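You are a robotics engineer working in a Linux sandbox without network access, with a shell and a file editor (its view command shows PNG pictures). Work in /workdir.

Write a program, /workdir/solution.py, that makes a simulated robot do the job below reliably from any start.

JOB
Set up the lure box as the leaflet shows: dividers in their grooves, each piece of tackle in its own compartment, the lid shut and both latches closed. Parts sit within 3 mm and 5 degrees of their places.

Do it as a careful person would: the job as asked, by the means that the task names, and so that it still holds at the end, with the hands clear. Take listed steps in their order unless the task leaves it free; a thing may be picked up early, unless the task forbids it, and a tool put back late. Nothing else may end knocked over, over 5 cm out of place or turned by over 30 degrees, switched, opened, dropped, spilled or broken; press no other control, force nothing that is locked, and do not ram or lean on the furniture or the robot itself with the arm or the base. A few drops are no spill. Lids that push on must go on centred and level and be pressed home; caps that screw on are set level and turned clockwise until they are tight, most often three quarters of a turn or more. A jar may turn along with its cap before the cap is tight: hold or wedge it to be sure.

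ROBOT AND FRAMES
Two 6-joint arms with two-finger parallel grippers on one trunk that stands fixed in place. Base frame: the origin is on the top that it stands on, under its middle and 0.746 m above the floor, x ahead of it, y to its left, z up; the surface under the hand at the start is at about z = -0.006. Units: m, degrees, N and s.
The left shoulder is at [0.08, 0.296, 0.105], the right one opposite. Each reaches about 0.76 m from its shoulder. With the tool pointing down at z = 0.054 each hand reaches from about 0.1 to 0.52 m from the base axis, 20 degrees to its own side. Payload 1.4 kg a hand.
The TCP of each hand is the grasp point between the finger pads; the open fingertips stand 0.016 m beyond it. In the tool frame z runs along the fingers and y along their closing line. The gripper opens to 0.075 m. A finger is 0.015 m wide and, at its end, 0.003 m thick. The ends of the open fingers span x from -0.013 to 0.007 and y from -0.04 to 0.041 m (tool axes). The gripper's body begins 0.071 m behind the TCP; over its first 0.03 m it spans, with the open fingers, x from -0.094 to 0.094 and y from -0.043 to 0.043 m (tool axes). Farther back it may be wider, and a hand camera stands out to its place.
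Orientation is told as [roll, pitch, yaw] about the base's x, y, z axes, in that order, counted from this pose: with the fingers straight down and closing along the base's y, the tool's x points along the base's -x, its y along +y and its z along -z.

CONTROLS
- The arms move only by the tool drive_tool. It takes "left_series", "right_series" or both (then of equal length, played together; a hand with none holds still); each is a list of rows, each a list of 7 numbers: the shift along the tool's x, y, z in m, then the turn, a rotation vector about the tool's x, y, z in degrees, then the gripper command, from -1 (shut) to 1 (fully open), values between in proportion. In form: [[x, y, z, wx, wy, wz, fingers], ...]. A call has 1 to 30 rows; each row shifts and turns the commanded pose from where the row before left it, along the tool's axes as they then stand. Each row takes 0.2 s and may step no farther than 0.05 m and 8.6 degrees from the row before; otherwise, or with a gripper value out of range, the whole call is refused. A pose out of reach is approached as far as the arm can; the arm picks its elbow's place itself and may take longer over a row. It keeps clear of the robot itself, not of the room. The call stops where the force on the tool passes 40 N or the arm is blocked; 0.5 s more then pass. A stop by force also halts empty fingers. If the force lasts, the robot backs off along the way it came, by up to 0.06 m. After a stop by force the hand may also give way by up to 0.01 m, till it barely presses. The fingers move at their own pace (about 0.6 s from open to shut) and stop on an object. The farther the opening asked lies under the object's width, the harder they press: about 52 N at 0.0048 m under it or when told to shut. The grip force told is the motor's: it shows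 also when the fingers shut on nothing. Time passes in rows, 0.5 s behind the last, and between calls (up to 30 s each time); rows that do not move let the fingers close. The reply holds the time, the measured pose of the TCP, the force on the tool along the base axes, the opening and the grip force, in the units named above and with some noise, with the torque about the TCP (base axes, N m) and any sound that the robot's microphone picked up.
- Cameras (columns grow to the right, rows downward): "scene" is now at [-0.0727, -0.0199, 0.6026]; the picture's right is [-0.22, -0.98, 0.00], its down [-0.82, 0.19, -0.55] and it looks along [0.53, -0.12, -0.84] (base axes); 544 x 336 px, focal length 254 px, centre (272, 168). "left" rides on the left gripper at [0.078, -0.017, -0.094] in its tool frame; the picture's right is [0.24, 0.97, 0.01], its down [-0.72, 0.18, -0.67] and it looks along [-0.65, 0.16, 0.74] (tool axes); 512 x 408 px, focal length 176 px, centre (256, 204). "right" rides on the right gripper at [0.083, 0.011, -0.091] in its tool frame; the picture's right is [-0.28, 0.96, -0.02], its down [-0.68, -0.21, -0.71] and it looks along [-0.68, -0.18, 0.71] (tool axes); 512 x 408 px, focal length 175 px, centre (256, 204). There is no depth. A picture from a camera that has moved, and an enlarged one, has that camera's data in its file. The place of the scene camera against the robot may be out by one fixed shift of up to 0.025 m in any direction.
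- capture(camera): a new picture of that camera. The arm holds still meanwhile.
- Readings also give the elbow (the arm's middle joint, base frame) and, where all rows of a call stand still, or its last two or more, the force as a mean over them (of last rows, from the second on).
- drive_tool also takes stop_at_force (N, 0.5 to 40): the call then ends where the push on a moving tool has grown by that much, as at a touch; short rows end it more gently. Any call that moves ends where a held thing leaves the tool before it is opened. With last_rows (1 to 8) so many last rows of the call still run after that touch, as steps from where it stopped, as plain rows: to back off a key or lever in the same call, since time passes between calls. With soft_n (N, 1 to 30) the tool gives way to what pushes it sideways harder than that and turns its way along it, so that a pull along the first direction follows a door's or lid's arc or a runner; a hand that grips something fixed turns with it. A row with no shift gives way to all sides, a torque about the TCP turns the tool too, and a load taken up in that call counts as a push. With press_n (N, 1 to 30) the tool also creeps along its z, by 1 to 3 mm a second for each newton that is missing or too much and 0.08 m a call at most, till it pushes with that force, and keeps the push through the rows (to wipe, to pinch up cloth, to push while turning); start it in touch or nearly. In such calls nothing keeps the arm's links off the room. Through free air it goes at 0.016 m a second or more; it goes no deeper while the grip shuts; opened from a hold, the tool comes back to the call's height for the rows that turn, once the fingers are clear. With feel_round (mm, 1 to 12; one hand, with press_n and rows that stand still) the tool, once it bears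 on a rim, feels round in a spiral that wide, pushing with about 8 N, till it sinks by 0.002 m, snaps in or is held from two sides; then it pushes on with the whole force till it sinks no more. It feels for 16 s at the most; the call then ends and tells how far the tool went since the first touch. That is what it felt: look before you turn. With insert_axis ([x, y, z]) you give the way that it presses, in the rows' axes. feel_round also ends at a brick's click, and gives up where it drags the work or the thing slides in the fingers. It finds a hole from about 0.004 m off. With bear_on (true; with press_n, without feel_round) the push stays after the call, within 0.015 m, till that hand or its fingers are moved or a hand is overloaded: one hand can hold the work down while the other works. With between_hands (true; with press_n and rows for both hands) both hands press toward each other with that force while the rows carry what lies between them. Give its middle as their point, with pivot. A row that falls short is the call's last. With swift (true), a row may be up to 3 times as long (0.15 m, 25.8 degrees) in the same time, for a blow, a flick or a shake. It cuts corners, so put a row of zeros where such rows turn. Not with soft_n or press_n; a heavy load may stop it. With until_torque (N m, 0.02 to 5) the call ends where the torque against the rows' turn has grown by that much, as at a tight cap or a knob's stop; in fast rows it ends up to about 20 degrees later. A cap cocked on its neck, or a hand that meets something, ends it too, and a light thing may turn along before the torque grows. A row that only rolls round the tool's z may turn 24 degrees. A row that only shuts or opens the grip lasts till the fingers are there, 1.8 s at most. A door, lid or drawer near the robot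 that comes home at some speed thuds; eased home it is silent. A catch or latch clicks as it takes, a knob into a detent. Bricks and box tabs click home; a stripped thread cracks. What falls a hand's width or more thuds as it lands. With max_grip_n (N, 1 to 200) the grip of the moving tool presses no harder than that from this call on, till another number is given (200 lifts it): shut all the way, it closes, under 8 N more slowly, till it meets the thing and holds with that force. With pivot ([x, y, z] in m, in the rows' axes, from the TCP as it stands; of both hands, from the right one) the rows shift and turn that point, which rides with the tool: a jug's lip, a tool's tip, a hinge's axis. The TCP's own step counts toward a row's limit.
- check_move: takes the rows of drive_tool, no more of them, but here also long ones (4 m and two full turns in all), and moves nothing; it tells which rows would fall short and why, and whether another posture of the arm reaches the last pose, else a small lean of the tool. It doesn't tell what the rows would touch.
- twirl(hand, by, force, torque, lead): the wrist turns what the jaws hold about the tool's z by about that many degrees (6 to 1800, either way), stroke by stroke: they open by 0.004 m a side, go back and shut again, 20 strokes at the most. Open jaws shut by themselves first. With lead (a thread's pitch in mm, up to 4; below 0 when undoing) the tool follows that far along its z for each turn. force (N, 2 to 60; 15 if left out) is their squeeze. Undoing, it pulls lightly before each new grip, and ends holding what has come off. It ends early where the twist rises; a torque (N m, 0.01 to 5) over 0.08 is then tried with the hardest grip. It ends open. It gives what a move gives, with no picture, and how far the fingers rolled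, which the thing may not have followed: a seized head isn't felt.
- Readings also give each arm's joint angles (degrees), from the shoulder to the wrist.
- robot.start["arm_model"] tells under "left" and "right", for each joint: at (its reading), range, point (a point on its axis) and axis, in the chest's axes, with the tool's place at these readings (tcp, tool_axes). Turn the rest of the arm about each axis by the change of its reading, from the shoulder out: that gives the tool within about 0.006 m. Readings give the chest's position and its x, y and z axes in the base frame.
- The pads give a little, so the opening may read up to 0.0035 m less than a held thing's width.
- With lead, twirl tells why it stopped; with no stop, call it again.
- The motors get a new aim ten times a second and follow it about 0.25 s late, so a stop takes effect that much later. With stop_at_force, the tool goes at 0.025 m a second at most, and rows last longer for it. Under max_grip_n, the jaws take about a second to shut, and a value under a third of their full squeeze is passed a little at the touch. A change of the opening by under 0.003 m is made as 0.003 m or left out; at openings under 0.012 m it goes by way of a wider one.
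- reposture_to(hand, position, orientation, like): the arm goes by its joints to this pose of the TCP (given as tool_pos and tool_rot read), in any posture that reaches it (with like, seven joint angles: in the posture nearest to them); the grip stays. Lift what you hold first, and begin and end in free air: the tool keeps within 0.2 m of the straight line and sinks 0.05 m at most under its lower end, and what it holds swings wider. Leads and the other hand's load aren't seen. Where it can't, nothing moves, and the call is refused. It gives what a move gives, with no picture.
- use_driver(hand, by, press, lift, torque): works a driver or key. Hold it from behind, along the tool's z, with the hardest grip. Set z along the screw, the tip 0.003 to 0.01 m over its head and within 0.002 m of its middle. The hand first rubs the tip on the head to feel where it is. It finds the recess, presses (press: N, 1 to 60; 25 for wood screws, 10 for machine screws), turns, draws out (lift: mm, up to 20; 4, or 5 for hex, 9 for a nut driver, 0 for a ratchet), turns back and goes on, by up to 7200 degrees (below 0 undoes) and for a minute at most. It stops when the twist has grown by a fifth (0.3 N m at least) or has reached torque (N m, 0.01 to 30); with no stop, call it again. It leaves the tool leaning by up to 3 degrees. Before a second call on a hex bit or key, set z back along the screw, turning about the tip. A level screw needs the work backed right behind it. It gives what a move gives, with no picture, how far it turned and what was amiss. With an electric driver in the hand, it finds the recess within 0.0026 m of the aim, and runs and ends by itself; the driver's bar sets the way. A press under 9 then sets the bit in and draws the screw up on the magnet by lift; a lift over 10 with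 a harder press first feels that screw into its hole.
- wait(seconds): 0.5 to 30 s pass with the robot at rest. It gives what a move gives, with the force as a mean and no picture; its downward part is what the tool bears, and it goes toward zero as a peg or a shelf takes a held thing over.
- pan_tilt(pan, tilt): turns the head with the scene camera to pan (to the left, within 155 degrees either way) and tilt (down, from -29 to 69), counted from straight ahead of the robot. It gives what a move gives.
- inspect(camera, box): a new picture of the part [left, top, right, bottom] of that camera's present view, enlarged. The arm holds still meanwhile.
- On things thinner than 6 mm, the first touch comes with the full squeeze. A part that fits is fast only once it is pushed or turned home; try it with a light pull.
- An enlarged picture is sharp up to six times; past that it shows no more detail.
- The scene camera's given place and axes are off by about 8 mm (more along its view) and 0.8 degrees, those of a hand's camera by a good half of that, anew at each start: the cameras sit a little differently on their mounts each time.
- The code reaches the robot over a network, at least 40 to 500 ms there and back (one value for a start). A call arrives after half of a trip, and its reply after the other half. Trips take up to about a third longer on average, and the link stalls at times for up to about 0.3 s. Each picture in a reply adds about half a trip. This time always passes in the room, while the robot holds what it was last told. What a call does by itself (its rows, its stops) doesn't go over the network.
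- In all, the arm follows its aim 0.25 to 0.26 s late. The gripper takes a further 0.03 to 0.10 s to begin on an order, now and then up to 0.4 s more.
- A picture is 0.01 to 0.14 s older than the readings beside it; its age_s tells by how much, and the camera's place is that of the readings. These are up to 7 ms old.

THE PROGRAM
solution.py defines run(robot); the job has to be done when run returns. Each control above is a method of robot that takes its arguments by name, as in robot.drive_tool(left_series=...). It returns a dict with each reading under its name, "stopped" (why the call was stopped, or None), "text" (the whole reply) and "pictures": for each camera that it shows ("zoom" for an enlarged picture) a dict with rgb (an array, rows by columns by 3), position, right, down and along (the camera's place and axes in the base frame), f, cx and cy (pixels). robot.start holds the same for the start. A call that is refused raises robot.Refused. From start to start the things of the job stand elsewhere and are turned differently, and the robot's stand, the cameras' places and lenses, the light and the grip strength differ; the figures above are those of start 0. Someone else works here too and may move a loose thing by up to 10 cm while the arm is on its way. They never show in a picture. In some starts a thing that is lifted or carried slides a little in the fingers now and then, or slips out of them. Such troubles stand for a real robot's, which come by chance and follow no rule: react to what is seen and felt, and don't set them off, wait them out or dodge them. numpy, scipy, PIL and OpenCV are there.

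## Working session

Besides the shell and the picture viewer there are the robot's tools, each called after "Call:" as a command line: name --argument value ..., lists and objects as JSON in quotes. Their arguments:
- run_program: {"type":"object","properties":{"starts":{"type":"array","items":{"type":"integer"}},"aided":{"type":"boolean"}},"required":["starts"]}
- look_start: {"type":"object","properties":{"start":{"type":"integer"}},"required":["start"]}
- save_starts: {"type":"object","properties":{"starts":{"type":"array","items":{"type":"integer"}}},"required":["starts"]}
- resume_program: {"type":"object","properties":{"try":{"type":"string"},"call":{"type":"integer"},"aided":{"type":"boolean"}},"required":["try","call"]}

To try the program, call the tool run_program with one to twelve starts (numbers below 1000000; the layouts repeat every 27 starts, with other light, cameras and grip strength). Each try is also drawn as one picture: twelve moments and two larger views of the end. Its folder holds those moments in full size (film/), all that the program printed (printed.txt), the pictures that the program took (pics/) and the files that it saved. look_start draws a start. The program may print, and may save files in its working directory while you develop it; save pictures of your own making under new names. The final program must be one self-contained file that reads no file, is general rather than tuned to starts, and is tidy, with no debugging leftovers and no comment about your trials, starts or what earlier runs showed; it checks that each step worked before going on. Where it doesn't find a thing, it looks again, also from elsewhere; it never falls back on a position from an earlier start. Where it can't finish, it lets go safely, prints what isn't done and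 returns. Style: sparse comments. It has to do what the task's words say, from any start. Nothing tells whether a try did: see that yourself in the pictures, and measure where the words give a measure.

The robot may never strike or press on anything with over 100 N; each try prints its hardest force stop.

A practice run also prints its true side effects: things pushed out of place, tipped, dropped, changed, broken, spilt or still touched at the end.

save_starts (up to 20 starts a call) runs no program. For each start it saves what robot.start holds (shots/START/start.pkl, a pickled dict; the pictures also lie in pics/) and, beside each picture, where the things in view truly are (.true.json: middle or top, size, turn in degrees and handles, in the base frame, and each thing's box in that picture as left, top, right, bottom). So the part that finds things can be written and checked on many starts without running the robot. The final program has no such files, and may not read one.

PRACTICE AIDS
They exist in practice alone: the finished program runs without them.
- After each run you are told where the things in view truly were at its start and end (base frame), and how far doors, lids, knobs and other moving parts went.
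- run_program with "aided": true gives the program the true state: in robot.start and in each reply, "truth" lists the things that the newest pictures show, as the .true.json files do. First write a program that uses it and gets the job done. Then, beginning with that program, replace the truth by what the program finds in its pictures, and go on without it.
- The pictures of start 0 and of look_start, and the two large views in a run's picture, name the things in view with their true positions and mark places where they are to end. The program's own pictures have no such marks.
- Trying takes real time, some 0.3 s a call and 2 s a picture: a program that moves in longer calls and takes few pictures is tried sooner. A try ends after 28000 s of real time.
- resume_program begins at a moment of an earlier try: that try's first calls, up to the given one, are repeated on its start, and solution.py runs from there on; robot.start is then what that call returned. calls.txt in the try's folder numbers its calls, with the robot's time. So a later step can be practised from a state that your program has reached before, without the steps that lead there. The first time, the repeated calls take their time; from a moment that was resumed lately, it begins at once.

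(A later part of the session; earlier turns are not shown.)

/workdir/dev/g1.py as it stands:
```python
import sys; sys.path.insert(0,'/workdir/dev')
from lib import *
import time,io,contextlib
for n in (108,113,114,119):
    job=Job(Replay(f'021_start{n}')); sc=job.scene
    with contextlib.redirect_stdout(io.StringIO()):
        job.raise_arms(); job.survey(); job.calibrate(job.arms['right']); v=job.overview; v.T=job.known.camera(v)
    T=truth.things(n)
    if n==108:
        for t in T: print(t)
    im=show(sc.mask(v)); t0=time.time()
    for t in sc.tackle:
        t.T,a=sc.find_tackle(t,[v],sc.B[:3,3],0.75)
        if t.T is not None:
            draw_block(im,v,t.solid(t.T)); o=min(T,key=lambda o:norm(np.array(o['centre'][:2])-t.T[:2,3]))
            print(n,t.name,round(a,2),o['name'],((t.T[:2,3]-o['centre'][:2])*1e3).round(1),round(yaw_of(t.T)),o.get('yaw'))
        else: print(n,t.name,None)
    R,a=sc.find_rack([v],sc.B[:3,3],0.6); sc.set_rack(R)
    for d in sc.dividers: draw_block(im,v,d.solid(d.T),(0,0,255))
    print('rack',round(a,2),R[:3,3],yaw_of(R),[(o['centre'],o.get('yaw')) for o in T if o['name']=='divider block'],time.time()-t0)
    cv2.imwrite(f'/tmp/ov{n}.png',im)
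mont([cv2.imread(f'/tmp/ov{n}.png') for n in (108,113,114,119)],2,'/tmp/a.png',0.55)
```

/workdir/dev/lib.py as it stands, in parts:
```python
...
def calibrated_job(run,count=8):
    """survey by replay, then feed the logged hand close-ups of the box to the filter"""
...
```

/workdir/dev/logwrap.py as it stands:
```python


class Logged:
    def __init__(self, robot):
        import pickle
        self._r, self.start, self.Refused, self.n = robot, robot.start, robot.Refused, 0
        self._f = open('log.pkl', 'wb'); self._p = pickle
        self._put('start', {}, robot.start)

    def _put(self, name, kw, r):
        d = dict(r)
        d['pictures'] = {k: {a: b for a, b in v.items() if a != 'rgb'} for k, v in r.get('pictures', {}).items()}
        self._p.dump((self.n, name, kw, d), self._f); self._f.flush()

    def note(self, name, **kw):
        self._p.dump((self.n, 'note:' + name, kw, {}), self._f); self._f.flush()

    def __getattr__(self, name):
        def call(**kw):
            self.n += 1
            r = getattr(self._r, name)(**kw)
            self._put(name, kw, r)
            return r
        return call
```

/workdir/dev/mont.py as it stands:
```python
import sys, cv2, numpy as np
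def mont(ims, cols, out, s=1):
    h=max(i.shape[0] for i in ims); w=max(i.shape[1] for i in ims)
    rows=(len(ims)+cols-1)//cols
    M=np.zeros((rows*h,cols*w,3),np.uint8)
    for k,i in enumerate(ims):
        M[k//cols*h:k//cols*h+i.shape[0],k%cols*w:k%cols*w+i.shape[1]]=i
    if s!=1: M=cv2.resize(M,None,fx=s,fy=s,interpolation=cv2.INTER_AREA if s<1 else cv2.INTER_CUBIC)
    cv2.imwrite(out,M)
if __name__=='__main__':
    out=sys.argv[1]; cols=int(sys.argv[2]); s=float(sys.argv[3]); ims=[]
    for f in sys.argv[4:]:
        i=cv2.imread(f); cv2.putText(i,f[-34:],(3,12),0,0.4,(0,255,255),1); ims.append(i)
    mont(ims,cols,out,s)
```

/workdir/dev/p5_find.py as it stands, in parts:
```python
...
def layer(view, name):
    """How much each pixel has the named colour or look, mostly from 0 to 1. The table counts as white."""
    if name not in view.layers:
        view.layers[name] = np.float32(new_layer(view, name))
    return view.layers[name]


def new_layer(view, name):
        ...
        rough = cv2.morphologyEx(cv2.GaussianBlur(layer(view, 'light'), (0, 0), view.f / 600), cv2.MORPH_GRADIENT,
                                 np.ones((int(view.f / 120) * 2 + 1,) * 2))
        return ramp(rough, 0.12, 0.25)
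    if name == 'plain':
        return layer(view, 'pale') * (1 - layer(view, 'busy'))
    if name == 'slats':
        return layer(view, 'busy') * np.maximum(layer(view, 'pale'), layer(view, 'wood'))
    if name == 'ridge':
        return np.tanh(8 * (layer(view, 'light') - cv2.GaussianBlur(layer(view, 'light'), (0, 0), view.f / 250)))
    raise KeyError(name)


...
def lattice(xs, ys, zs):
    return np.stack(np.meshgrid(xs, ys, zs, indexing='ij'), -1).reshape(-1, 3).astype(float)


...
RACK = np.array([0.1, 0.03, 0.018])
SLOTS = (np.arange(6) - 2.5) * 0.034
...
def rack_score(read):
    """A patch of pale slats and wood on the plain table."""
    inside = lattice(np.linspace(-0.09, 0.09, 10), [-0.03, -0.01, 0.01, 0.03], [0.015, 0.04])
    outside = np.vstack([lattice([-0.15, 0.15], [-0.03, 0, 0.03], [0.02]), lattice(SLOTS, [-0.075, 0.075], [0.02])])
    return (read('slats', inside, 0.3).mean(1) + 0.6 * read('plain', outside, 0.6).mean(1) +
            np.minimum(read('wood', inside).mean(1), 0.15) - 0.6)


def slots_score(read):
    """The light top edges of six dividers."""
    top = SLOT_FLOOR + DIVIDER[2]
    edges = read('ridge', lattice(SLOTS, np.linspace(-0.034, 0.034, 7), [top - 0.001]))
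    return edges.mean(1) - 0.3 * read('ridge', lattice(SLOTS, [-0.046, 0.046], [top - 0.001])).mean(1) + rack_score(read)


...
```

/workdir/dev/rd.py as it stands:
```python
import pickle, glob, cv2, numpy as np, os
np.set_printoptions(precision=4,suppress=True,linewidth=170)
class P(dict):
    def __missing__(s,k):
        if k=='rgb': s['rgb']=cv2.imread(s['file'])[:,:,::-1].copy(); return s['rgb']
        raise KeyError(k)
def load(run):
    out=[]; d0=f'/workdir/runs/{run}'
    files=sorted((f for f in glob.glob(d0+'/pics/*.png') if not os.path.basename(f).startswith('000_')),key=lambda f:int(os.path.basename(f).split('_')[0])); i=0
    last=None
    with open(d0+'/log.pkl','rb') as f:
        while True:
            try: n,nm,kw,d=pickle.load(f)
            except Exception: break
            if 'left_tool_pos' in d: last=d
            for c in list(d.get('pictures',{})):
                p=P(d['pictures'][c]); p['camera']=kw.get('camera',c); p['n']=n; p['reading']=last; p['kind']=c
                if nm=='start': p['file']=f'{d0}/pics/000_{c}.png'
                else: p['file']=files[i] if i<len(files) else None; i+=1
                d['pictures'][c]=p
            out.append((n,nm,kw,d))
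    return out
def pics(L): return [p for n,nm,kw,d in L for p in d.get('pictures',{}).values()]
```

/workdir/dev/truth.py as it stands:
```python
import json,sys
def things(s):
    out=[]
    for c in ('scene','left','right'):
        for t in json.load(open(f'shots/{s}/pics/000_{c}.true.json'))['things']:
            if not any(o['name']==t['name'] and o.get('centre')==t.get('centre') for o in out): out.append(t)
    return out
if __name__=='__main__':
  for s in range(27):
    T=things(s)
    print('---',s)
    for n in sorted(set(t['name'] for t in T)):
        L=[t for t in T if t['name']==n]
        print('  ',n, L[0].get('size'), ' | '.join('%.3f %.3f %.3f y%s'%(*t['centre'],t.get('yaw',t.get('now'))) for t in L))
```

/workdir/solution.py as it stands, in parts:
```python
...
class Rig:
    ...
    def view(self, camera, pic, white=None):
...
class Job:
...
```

```bash
cd /workdir; python3 - <<'E'
p='/workdir/dev/p5_find.py'; s=open(p).read()
s=s.replace("        return np.tanh(8 * (layer(view, 'light') - cv2.GaussianBlur(layer(view, 'light'), (0, 0), view.f / 250)))",
"""        ridge = layer(view, 'light') - cv2.GaussianBlur(layer(view, 'light'), (0, 0), view.f / 250)
        return np.tanh(8 * ridge) - layer(view, 'wood')""")
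s=s.replace("""    return edges.mean(1) - 0.3 * read('ridge', lattice(SLOTS, [-0.046, 0.046], [top - 0.001])).mean(1) + rack_score(read)""",
"""    beyond = read('ridge', lattice(SLOTS, [-0.046, 0.046], [top - 0.001]))
    ends, past = (read('wood', lattice([-x, x], [-0.02, 0, 0.02], [RACK[2]]), 0.3) for x in (0.094, 0.125))
    return edges.mean(1) - 0.3 * beyond.mean(1) + 0.5 * (ends - past).mean(1) + rack_score(read)""")
open(p,'w').write(s)
p='/workdir/dev/g1.py'; s=open(p).read()
a=s.index("    job=Job("); b=s.index("    T=truth")
s=s[:a]+"    job=calibrated_job(f'021_start{n}'); sc=job.scene; v=job.overview\n"+s[b:]
s=s.replace("    if n==108:\n        for t in T: print(t)\n","").replace("            print(n,t.name,round","            if n in (108,119): print(n,t.name,round")
open(p,'w').write(s)
E
python3 dev/g1.py; cat dev/p[0-9]_*.py dev/logwrap.py dev/r8.py > solution.py
```

```text
108 red bobber 1.0 round bobber [-2.5  3.3] 0 -35.0
108 split shot tub 1.0 split shot tub [ 3.2 -0.3] 0 -176.0
108 yellow bobber 0.95 round bobber [-9.2  3.8] 0 85.0
108 swivel tub 0.97 swivel tub [-2.3  4.6] 0 138.0
108 leader spool 0.9 leader spool [ 4.  -7.1] 0 -155.0
108 orange crankbait 1.0 small crankbait [4.3 2.5] -6 -3.0
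108 blue crankbait 0.99 small crankbait [ 0.8 -5.1] -144 -145.0
108 white crankbait 0.94 small crankbait [ 5.5 -1.8] 2 1.0
rack 2.06 [ 0.5388 -0.3769 -0.0063] 151.39280868595466 [] 0.6418628692626953
rack 1.99 [ 0.5278 -0.1426 -0.0053] -3.1209743785228103 [] 0.5742225646972656
rack 2.03 [ 0.3804 -0.4047 -0.0031] 138.5932984483352 [([0.373, -0.403, 0.004], -42.0)] 0.5665202140808105
119 red bobber 0.27 small crankbait [ 3.2 10.5] 0 -115.0
119 split shot tub 0.42 small crankbait [  3.9 -18.5] 0 -76.0
119 yellow bobber 1.0 round bobber [-2.9  2.3] 0 99.0
119 swivel tub 0.92 swivel tub [-1.5 -3.4] 0 -171.0
119 leader spool 0.97 leader spool [ 5.1 -3. ] 0 111.0
119 orange crankbait 1.0 small crankbait [-1.8  1.3] -56 112.0
119 blue crankbait 0.71 small crankbait [ 2.4 13.2] -66 -76.0
119 white crankbait None
rack 1.91 [ 0.2777 -0.4256 -0.002 ] 47.580020050093076 [] 0.570939302444458
```

Call:
run_program --starts '[108,113,114,119]' --aided true

```text
start 108: the program ran to its end; ended at 132 s after 107 calls; force stops 0; side effects: none; picture: runs/023_start108/film.png
truly, at the start (base frame, m): lure box middle [0.358, -0.045, 0.013], turned 4.0 degrees; divider middle [0.463, -0.333, 0.016], turned -30.0 degrees; divider middle [0.492, -0.35, 0.016], turned -30.0 degrees; divider middle [0.522, -0.367, 0.016], turned -30.0 degrees; divider middle [0.551, -0.384, 0.016], turned -30.0 degrees; divider middle [0.581, -0.401, 0.016], turned -30.0 degrees; divider middle [0.621, -0.397, 0.016], turned -29.0 degrees; round bobber middle [0.33, -0.441, 0.008], turned -35.0 degrees; split shot tub middle [0.531, -0.217, 0.005], turned -176.0 degrees; round bobber middle [0.707, -0.245, 0.008], turned 85.0 degrees; swivel tub middle [0.627, -0.259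, 0.005], turned 138.0 degrees; leader spool middle [0.226, -0.245, 0.0], turned -155.0 degrees; small crankbait middle [0.168, 0.064, 0.0], turned -3.0 degrees; small crankbait middle [0.096, 0.1, 0.0], turned -145.0 degrees; small crankbait middle [0.101, -0.046, 0.0], turned 1.0 degrees; lure box lid middle [0.348, 0.102, 0.102], turned to 130.0 degrees (shut 0.0, open 130.0)
truly, at the end (base frame, m): lure box middle [0.358, -0.045, 0.013], turned 4.0 degrees; divider middle [0.331, -0.084, 0.004], turned -141.0 degrees; divider middle [0.295, -0.088, 0.001], turned 57.0 degrees; small crankbait middle [0.168, 0.064, 0.0], turned -3.0 degrees; small crankbait middle [0.096, 0.1, 0.0], turned -145.0 degrees; small crankbait middle [0.101, -0.046, 0.0], turned 1.0 degrees; left lure box latch middle [0.291, -0.153, 0.019], turned to 70.0 degrees (shut 0.0, open 70.0); right lure box latch middle [0.441, -0.142, 0.019], turned to 70.0 degrees (shut 0.0, open 70.0); lure box lid middle [0.348, 0.102, 0.102], turned to 130.0 degrees (shut 0.0, open 130.0)
truly, parts that move: lure box lid turns from 0 (shut) to 130 (open) degrees: 130 at the start, 130 to 130 on the way, 130 at the end; left lure box latch turns from 0 (shut) to 70 (open) degrees: 70 at the start, 70 to 70 on the way, 70 at the end; right lure box latch turns from 0 (shut) to 70 (open) degrees: 70 at the start, 70 to 70 on the way, 70 at the end

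start 113: the program ran to its end; ended at 127 s after 101 calls; force stops 0; side effects: none; picture: runs/023_start113/film.png
truly, at the start (base frame, m): lure box middle [0.278, 0.109, 0.013], turned 99.0 degrees; divider middle [0.441, -0.135, 0.016], turned -4.0 degrees; divider middle [0.475, -0.137, 0.016], turned -4.0 degrees; divider middle [0.509, -0.14, 0.016], turned -4.0 degrees; divider middle [0.542, -0.142, 0.016], turned -4.0 degrees; divider middle [0.576, -0.145, 0.016], turned -4.0 degrees; divider middle [0.61, -0.148, 0.016], turned -4.0 degrees; round bobber middle [0.717, -0.149, 0.008], turned -128.0 degrees; split shot tub middle [0.428, -0.041, 0.005], turned 84.0 degrees; round bobber middle [0.219, -0.198, 0.008], turned 117.0 degrees; swivel tub middle [0.117, -0.18, 0.005], turned -101.0 degrees; leader spool middle [0.37, -0.236, 0.0], turned 12.0 degrees; small crankbait middle [0.006, 0.134, 0.0], turned -82.0 degrees; small crankbait middle [0.293, -0.129, 0.0], turned -16.0 degrees; small crankbait middle [0.105, -0.105, 0.0], turned 99.0 degrees; right lure box latch middle [0.368, 0.199, 0.019], turned to 70.0 degrees (shut 0.0, open 70.0)
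truly, at the end (base frame, m): lure box middle [0.277, 0.109, 0.013], turned 99.0 degrees; divider middle [0.327, 0.028, 0.014], turned -81.0 degrees; divider middle [0.32, 0.073, 0.052], turned -81.0 degrees; divider middle [0.511, -0.14, 0.016], turned -3.0 degrees; divider middle [0.543, -0.141, 0.016], turned -3.0 degrees; divider middle [0.579, -0.144, 0.016], turned -3.0 degrees; divider middle [0.614, -0.146, 0.016], turned -3.0 degrees; round bobber middle [0.717, -0.149, 0.008], turned -128.0 degrees; split shot tub middle [0.357, -0.107, 0.005], turned 84.0 degrees; small crankbait middle [0.293, -0.129, 0.0], turned -16.0 degrees; left lure box latch middle [0.389, 0.05, 0.019], turned to 70.0 degrees (shut 0.0, open 70.0); right lure box latch middle [0.367, 0.199, 0.019], turned to 70.0 degrees (shut 0.0, open 70.0); divider block middle [0.528, -0.14, 0.0], turned -3.0 degrees; leaflet middle [0.686, 0.13, 0.123], turned -31.0 degrees
truly, parts that move: right lure box latch turns from 0 (shut) to 70 (open) degrees: 70 at the start, 70 to 70 on the way, 70 at the end; lure box lid turns from 0 (shut) to 130 (open) degrees: 130 at the start, 130 to 130 on the way, 130 at the end; left lure box latch turns from 0 (shut) to 70 (open) degrees: 70 at the start, 70 to 70 on the way, 70 at the end

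start 114: the program ran to its end; ended at 160 s after 107 calls; force stops 0; side effects: none; picture: runs/023_start114/film.png
truly, at the start (base frame, m): lure box middle [0.347, -0.108, 0.018], turned -54.0 degrees; divider middle [0.31, -0.347, 0.021], turned -42.0 degrees; divider middle [0.342, -0.362, 0.021], turned -43.0 degrees; divider middle [0.369, -0.384, 0.021], turned -42.0 degrees; divider middle [0.386, -0.415, 0.021], turned -42.0 degrees; divider middle [0.412, -0.438, 0.021], turned -42.0 degrees; divider middle [0.437, -0.461, 0.021], turned -42.0 degrees; split shot tub middle [0.268, -0.313, 0.009], turned -9.0 degrees; round bobber middle [0.491, -0.284, 0.012], turned -109.0 degrees; swivel tub middle [0.584, -0.21, 0.009], turned -110.0 degrees; leader spool middle [0.203, -0.239, 0.004], turned -19.0 degrees; small crankbait middle [0.181, -0.008, 0.004], turned -124.0 degrees; small crankbait middle [0.11, 0.08, 0.004], turned -49.0 degrees; small crankbait middle [0.161, 0.169, 0.004], turned 133.0 degrees; right lure box latch middle [0.307, -0.228, 0.023], turned to 70.0 degrees (shut 0.0, open 70.0); divider block middle [0.373, -0.403, 0.004], turned -42.0 degrees
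truly, at the end (base frame, m): lure box middle [0.347, -0.108, 0.018], turned -54.0 degrees; divider middle [0.309, -0.346, 0.021], turned -42.0 degrees; divider middle [0.342, -0.362, 0.021], turned -43.0 degrees; divider middle [0.368, -0.383, 0.021], turned -42.0 degrees; divider middle [0.291, -0.09, 0.037], turned 128.0 degrees; divider middle [0.275, -0.073, 0.011], turned -142.0 degrees; split shot tub middle [0.268, -0.313, 0.009], turned -9.0 degrees; round bobber middle [0.491, -0.284, 0.012], turned -109.0 degrees; swivel tub middle [0.584, -0.21, 0.009], turned -110.0 degrees; leader spool middle [0.203, -0.239, 0.004], turned -19.0 degrees; small crankbait middle [0.181, -0.008, 0.004], turned -124.0 degrees; left lure box latch middle [0.22, -0.106, 0.023], turned to 70.0 degrees (shut 0.0, open 70.0); right lure box latch middle [0.307, -0.228, 0.023], turned to 70.0 degrees (shut 0.0, open 70.0); lure box lid middle [0.466, -0.022, 0.106], turned to 130.0 degrees (shut 0.0, open 130.0); divider block middle [0.373, -0.403, 0.004], turned -42.0 degrees
truly, parts that move: right lure box latch turns from 0 (shut) to 70 (open) degrees: 70 at the start, 70 to 70 on the way, 70 at the end; lure box lid turns from 0 (shut) to 130 (open) degrees: 130 at the start, 130 to 130 on the way, 130 at the end; left lure box latch turns from 0 (shut) to 70 (open) degrees: 70 at the start, 70 to 70 on the way, 70 at the end

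start 119: the program ran to its end; ended at 131 s after 101 calls; force stops 0; side effects: none; picture: runs/023_start119/film.png
truly, at the start (base frame, m): lure box middle [0.436, -0.202, 0.018], turned -4.0 degrees; divider middle [0.316, -0.39, 0.021], turned -133.0 degrees; divider middle [0.293, -0.415, 0.021], turned -133.0 degrees; divider middle [0.27, -0.44, 0.021], turned -133.0 degrees; divider middle [0.246, -0.464, 0.021], turned -133.0 degrees; divider middle [0.223, -0.489, 0.021], turned -133.0 degrees; divider middle [0.2, -0.514, 0.021], turned -133.0 degrees; round bobber middle [0.192, -0.647, 0.013], turned -99.0 degrees; split shot tub middle [0.129, -0.4, 0.01], turned 152.0 degrees; round bobber middle [0.195, -0.082, 0.013], turned 99.0 degrees; swivel tub middle [0.339, -0.47, 0.01], turned -171.0 degrees; leader spool middle [0.427, -0.427, 0.005], turned 111.0 degrees; small crankbait middle [0.39, -0.025, 0.005], turned 112.0 degrees; small crankbait middle [0.318, 0.001, 0.005], turned -76.0 degrees; small crankbait middle [0.278, 0.074, 0.005], turned -115.0 degrees; lead weight middle [0.388, 0.344, 0.007], turned -108.0 degrees
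truly, at the end (base frame, m): lure box middle [0.436, -0.202, 0.018], turned -4.0 degrees; divider middle [0.411, -0.238, 0.007], turned 41.0 degrees; round bobber middle [0.195, -0.082, 0.013], turned 99.0 degrees; small crankbait middle [0.318, 0.001, 0.005], turned -76.0 degrees; small crankbait middle [0.278, 0.074, 0.005], turned -115.0 degrees; left lure box latch middle [0.354, -0.298, 0.024], turned to 70.0 degrees (shut 0.0, open 70.0); right lure box latch middle [0.503, -0.309, 0.024], turned to 70.0 degrees (shut 0.0, open 70.0); lure box lid middle [0.447, -0.055, 0.107], turned to 130.0 degrees (shut 0.0, open 130.0); lure upper shell middle [0.193, 0.351, 0.006], turned -90.0 degrees
truly, parts that move: left lure box latch turns from 0 (shut) to 70 (open) degrees: 70 at the start, 70 to 70 on the way, 70 at the end; right lure box latch turns from 0 (shut) to 70 (open) degrees: 70 at the start, 70 to 70 on the way, 70 at the end; lure box lid turns from 0 (shut) to 130 (open) degrees: 130 at the start, 130 to 130 on the way, 130 at the end
```

```bash
cd /workdir; for n in 108 113 114 119; do echo == $n; sed -n '/^rack/,$p;/Traceback/,$p' runs/023_start$n/out.txt; done
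```

```text
== 108
rack [ 0.539 -0.377 -0.006] 151.19024791286134 2.0827184322467516
(27.6, (0, 0, 90), (0, 0, 90))
w 0.0015
settle 0.00031315847344975625
0.043 None [-0.4  0.6 43.5] [0.3, -1.1, 2.6] []
0.036 None [-1.   0.5 41. ] [-0.1, 1.9, 6.9] []
0.025 None [-1.3  0.2 40.4] [1.1, 5.5, 17.4] []
(27.6, (0, 0, 90), (0, 0, 90))
w 0.0015
settle 0.00045640301519265993
0.043 None [-0.4 -0.  42.8] [0.4, -0.1, 2.4] []
0.036 None [-0.3  0.6 40.9] [2.7, 1.3, 7.7] []
0.025 None [-0.5  0.6 39.8] [1.8, 6.1, 14.7] []
== 113
rack [ 0.528 -0.142 -0.006] -3.2045960310486437 2.015699757868424
(np.float64(26.639575212132208), (-10, 0, 90), (-10, 0, 270))
w 0.0014
settle 0.0004946219076218136
0.043 None [-0.1  0.1 42.8] [6.0, 8.1, 1.8] []
0.036 None [ 0.3 -1.2 37.2] [5.3, 7.0, 2.7] []
0.025 None [-0.1 -0.2 24.4] [2.3, -1.1, 2.9] []
0.01 None [ 0.   0.2 10.4] [1.1, 0.2, 2.4] []
0 None [0.1 0.2 0.9] [0.5, 0.6, 2.0] []
-0.005 None [0.2 0.3 0.5] [2.7, 2.1, 6.1] []
-0.01 None [ 0.1  0.4 -0.3] [4.7, 4.6, 11.1] []
(np.float64(26.589363740988496), (-10, 0, 90), (-10, 0, 270))
w 0.0014
settle 0.0014461105794288302
0.043 None [ 1.3  0.2 42.7] [8.1, 8.7, 2.0] []
0.036 None [ 1.5 -0.  39.5] [5.7, 6.8, 2.3] []
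0.025 None [ 1.   0.6 39.5] [7.7, 7.4, 7.3] []
== 114
rack [ 0.38  -0.404 -0.003] 138.15569968192315 1.9937715363361694
(27.6, (0, 0, 90), (0, 0, 90))
w 0.0016
settle 0.0008963964374519526
0.043 None [-0.   0.1 44.4] [-1.1, 1.3, 2.1] []
0.036 None [ 0.   0.4 41.6] [3.4, 3.8, 8.9] []
0.025 None [ 0.1 -0.2 40.2] [1.0, 3.0, 13.6] []
(27.6, (0, 0, 90), (0, 0, 90))
w 0.0016
settle 0.0013302671659219134
0.043 None [-0.1  1.7 44.4] [-0.2, -0.8, 2.5] []
0.036 None [-1.1  1.6 40. ] [5.8, 3.6, 3.2] []
0.025 None [-0.8  1.4 39.1] [1.6, 2.7, 13.1] []
== 119
rack [ 0.277 -0.425 -0.002] -132.140525037759 1.913082063485469
(27.6, (0, 0, 90), (0, 0, 90))
w 0.0
settle 0.0006356627768074605
0.043 None [-0.4 -1.5 43.3] [0.8, 0.0, 3.1] []
0.036 None [-1.2  0.1 35.8] [1.0, -0.5, 2.8] []
0.025 None [-1.5 -0.7 25. ] [-0.8, 1.6, 3.3] []
0.01 None [-0.7 -0.6 10.6] [0.5, 0.2, 3.4] []
0 None [-0.4 -1.2  0.7] [-1.2, 1.9, 2.6] []
-0.005 None [-0.7  0.2 -4.8] [-0.2, -1.0, 2.6] []
-0.01 None [-0.7 -1.1 -9.1] [0.1, 0.8, 2.4] []
(27.6, (0, 0, 90), (0, 0, 90))
w 0.0016
settle 0.0005150139508963438
0.043 None [-1.3  0.2 41.8] [1.5, 0.1, 2.7] []
0.036 None [-0.9 -0.1 40.4] [1.9, 1.3, 7.3] []
0.025 None [-1.1 -0.  39.5] [3.9, -0.1, 13.0] []
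```

```bash
cd /workdir; cat > dev/g8.py <<'E'
import sys; sys.path.insert(0,'/workdir/dev')
from lib import *
ims=[]
for n in (108,113,114,119):
    P=[p for p in pics(load(f'023_start{n}')) if p['camera']=='right']
    print(n,[(p['n'],p['kind'][0]) for p in P[-18:]])
    k=[i for i,p in enumerate(P) if p['kind']=='right'][-6:]
    ims+=[cv2.imread(P[i]['file']) for i in (k[0],k[2]-1,k[1]+1,k[2]+1)]
mont(ims,4,'/tmp/a.png',0.95)
E
python3 dev/g8.py
```

```text
108 [(46, 'r'), (47, 'z'), (48, 'z'), (62, 'r'), (63, 'z'), (64, 'z'), (65, 'z'), (71, 'r'), (72, 'z'), (75, 'r'), (76, 'z'), (77, 'z'), (94, 'r'), (95, 'z'), (96, 'z'), (97, 'z'), (103, 'r'), (104, 'z')]
113 [(46, 'r'), (47, 'z'), (48, 'z'), (59, 'r'), (60, 'z'), (61, 'z'), (62, 'z'), (72, 'r'), (73, 'z'), (75, 'r'), (76, 'z'), (77, 'z'), (88, 'r'), (89, 'z'), (90, 'z'), (91, 'z'), (97, 'r'), (98, 'z')]
114 [(47, 'r'), (48, 'z'), (49, 'z'), (65, 'r'), (66, 'z'), (67, 'z'), (68, 'z'), (74, 'r'), (75, 'z'), (77, 'r'), (78, 'z'), (79, 'z'), (94, 'r'), (95, 'z'), (96, 'z'), (97, 'z'), (103, 'r'), (104, 'z')]
119 [(48, 'r'), (49, 'z'), (50, 'z'), (59, 'r'), (60, 'z'), (61, 'z'), (62, 'z'), (72, 'r'), (73, 'z'), (75, 'r'), (76, 'z'), (77, 'z'), (88, 'r'), (89, 'z'), (90, 'z'), (91, 'z'), (97, 'r'), (98, 'z')]
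```

View /tmp/a.png

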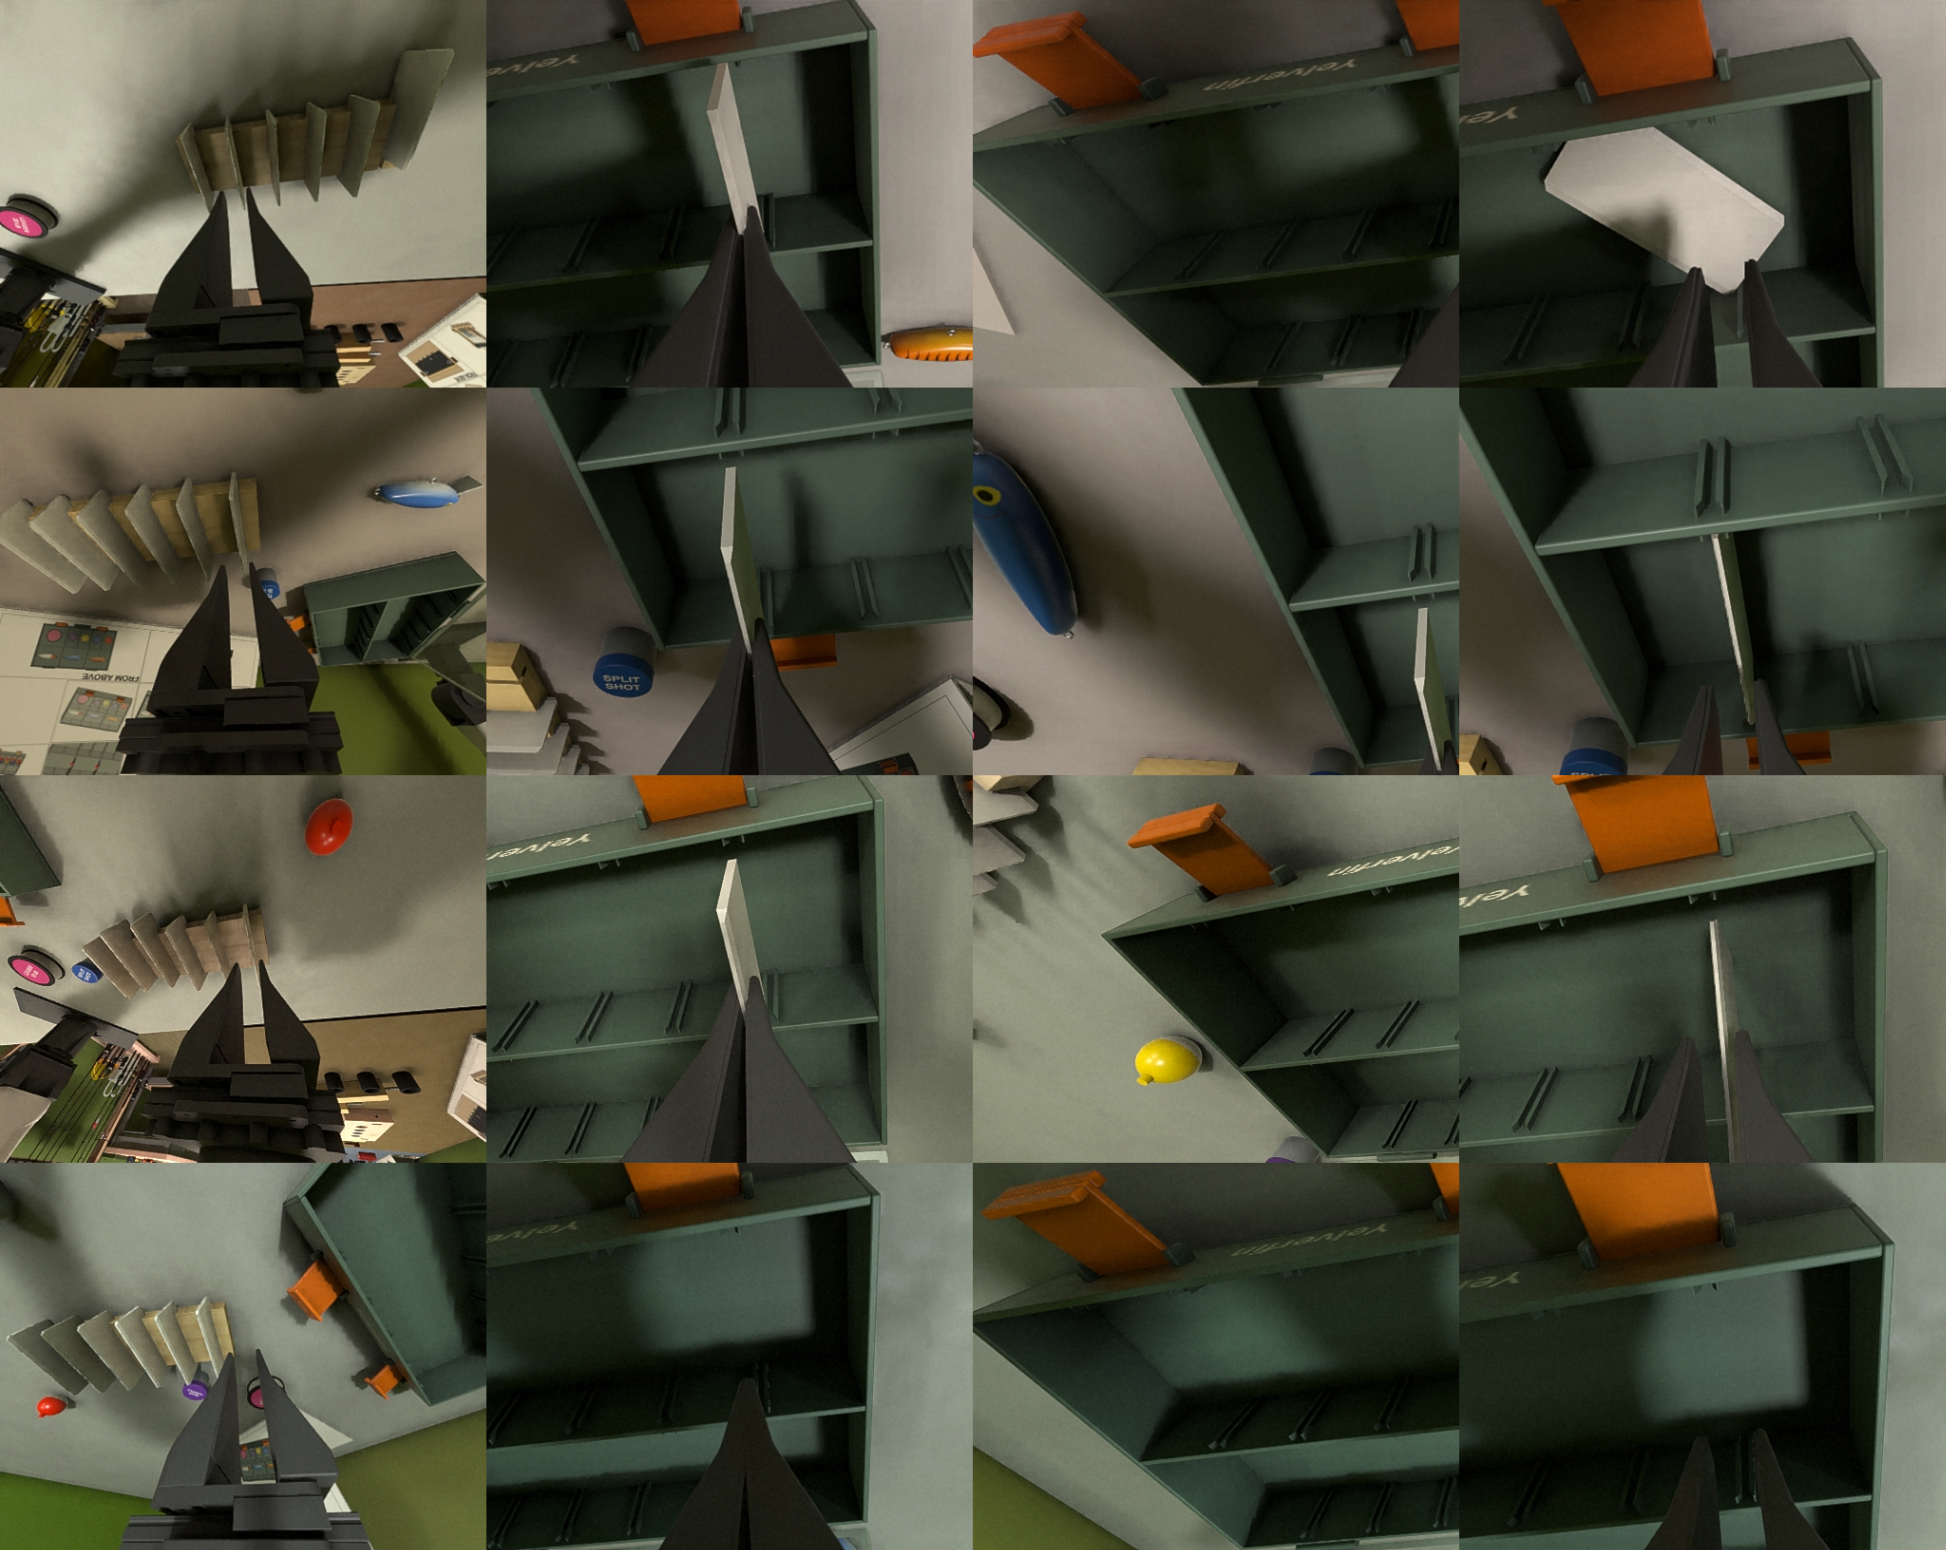

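```bash
cd /workdir; cat > dev/g8.py <<'E'
import sys; sys.path.insert(0,'/workdir/dev')
from lib import *
def get(n,k): return cv2.imread([p for p in pics(load(f'023_start{n}')) if p['n']==k][0]['file'])
a=cv2.resize(get(108,72)[120:320,80:350],None,fx=3.5,fy=3.5,interpolation=cv2.INTER_CUBIC)
b=[cv2.resize(get(n,k)[y:y+175,220:295],None,fx=4,fy=4,interpolation=cv2.INTER_CUBIC) for n,k,y in ((108,65,60),(113,62,75),(114,68,80))]
cv2.imwrite('/tmp/a.png',np.hstack([a]+b))
E
python3 dev/g8.py
```

```text
(no output)
```

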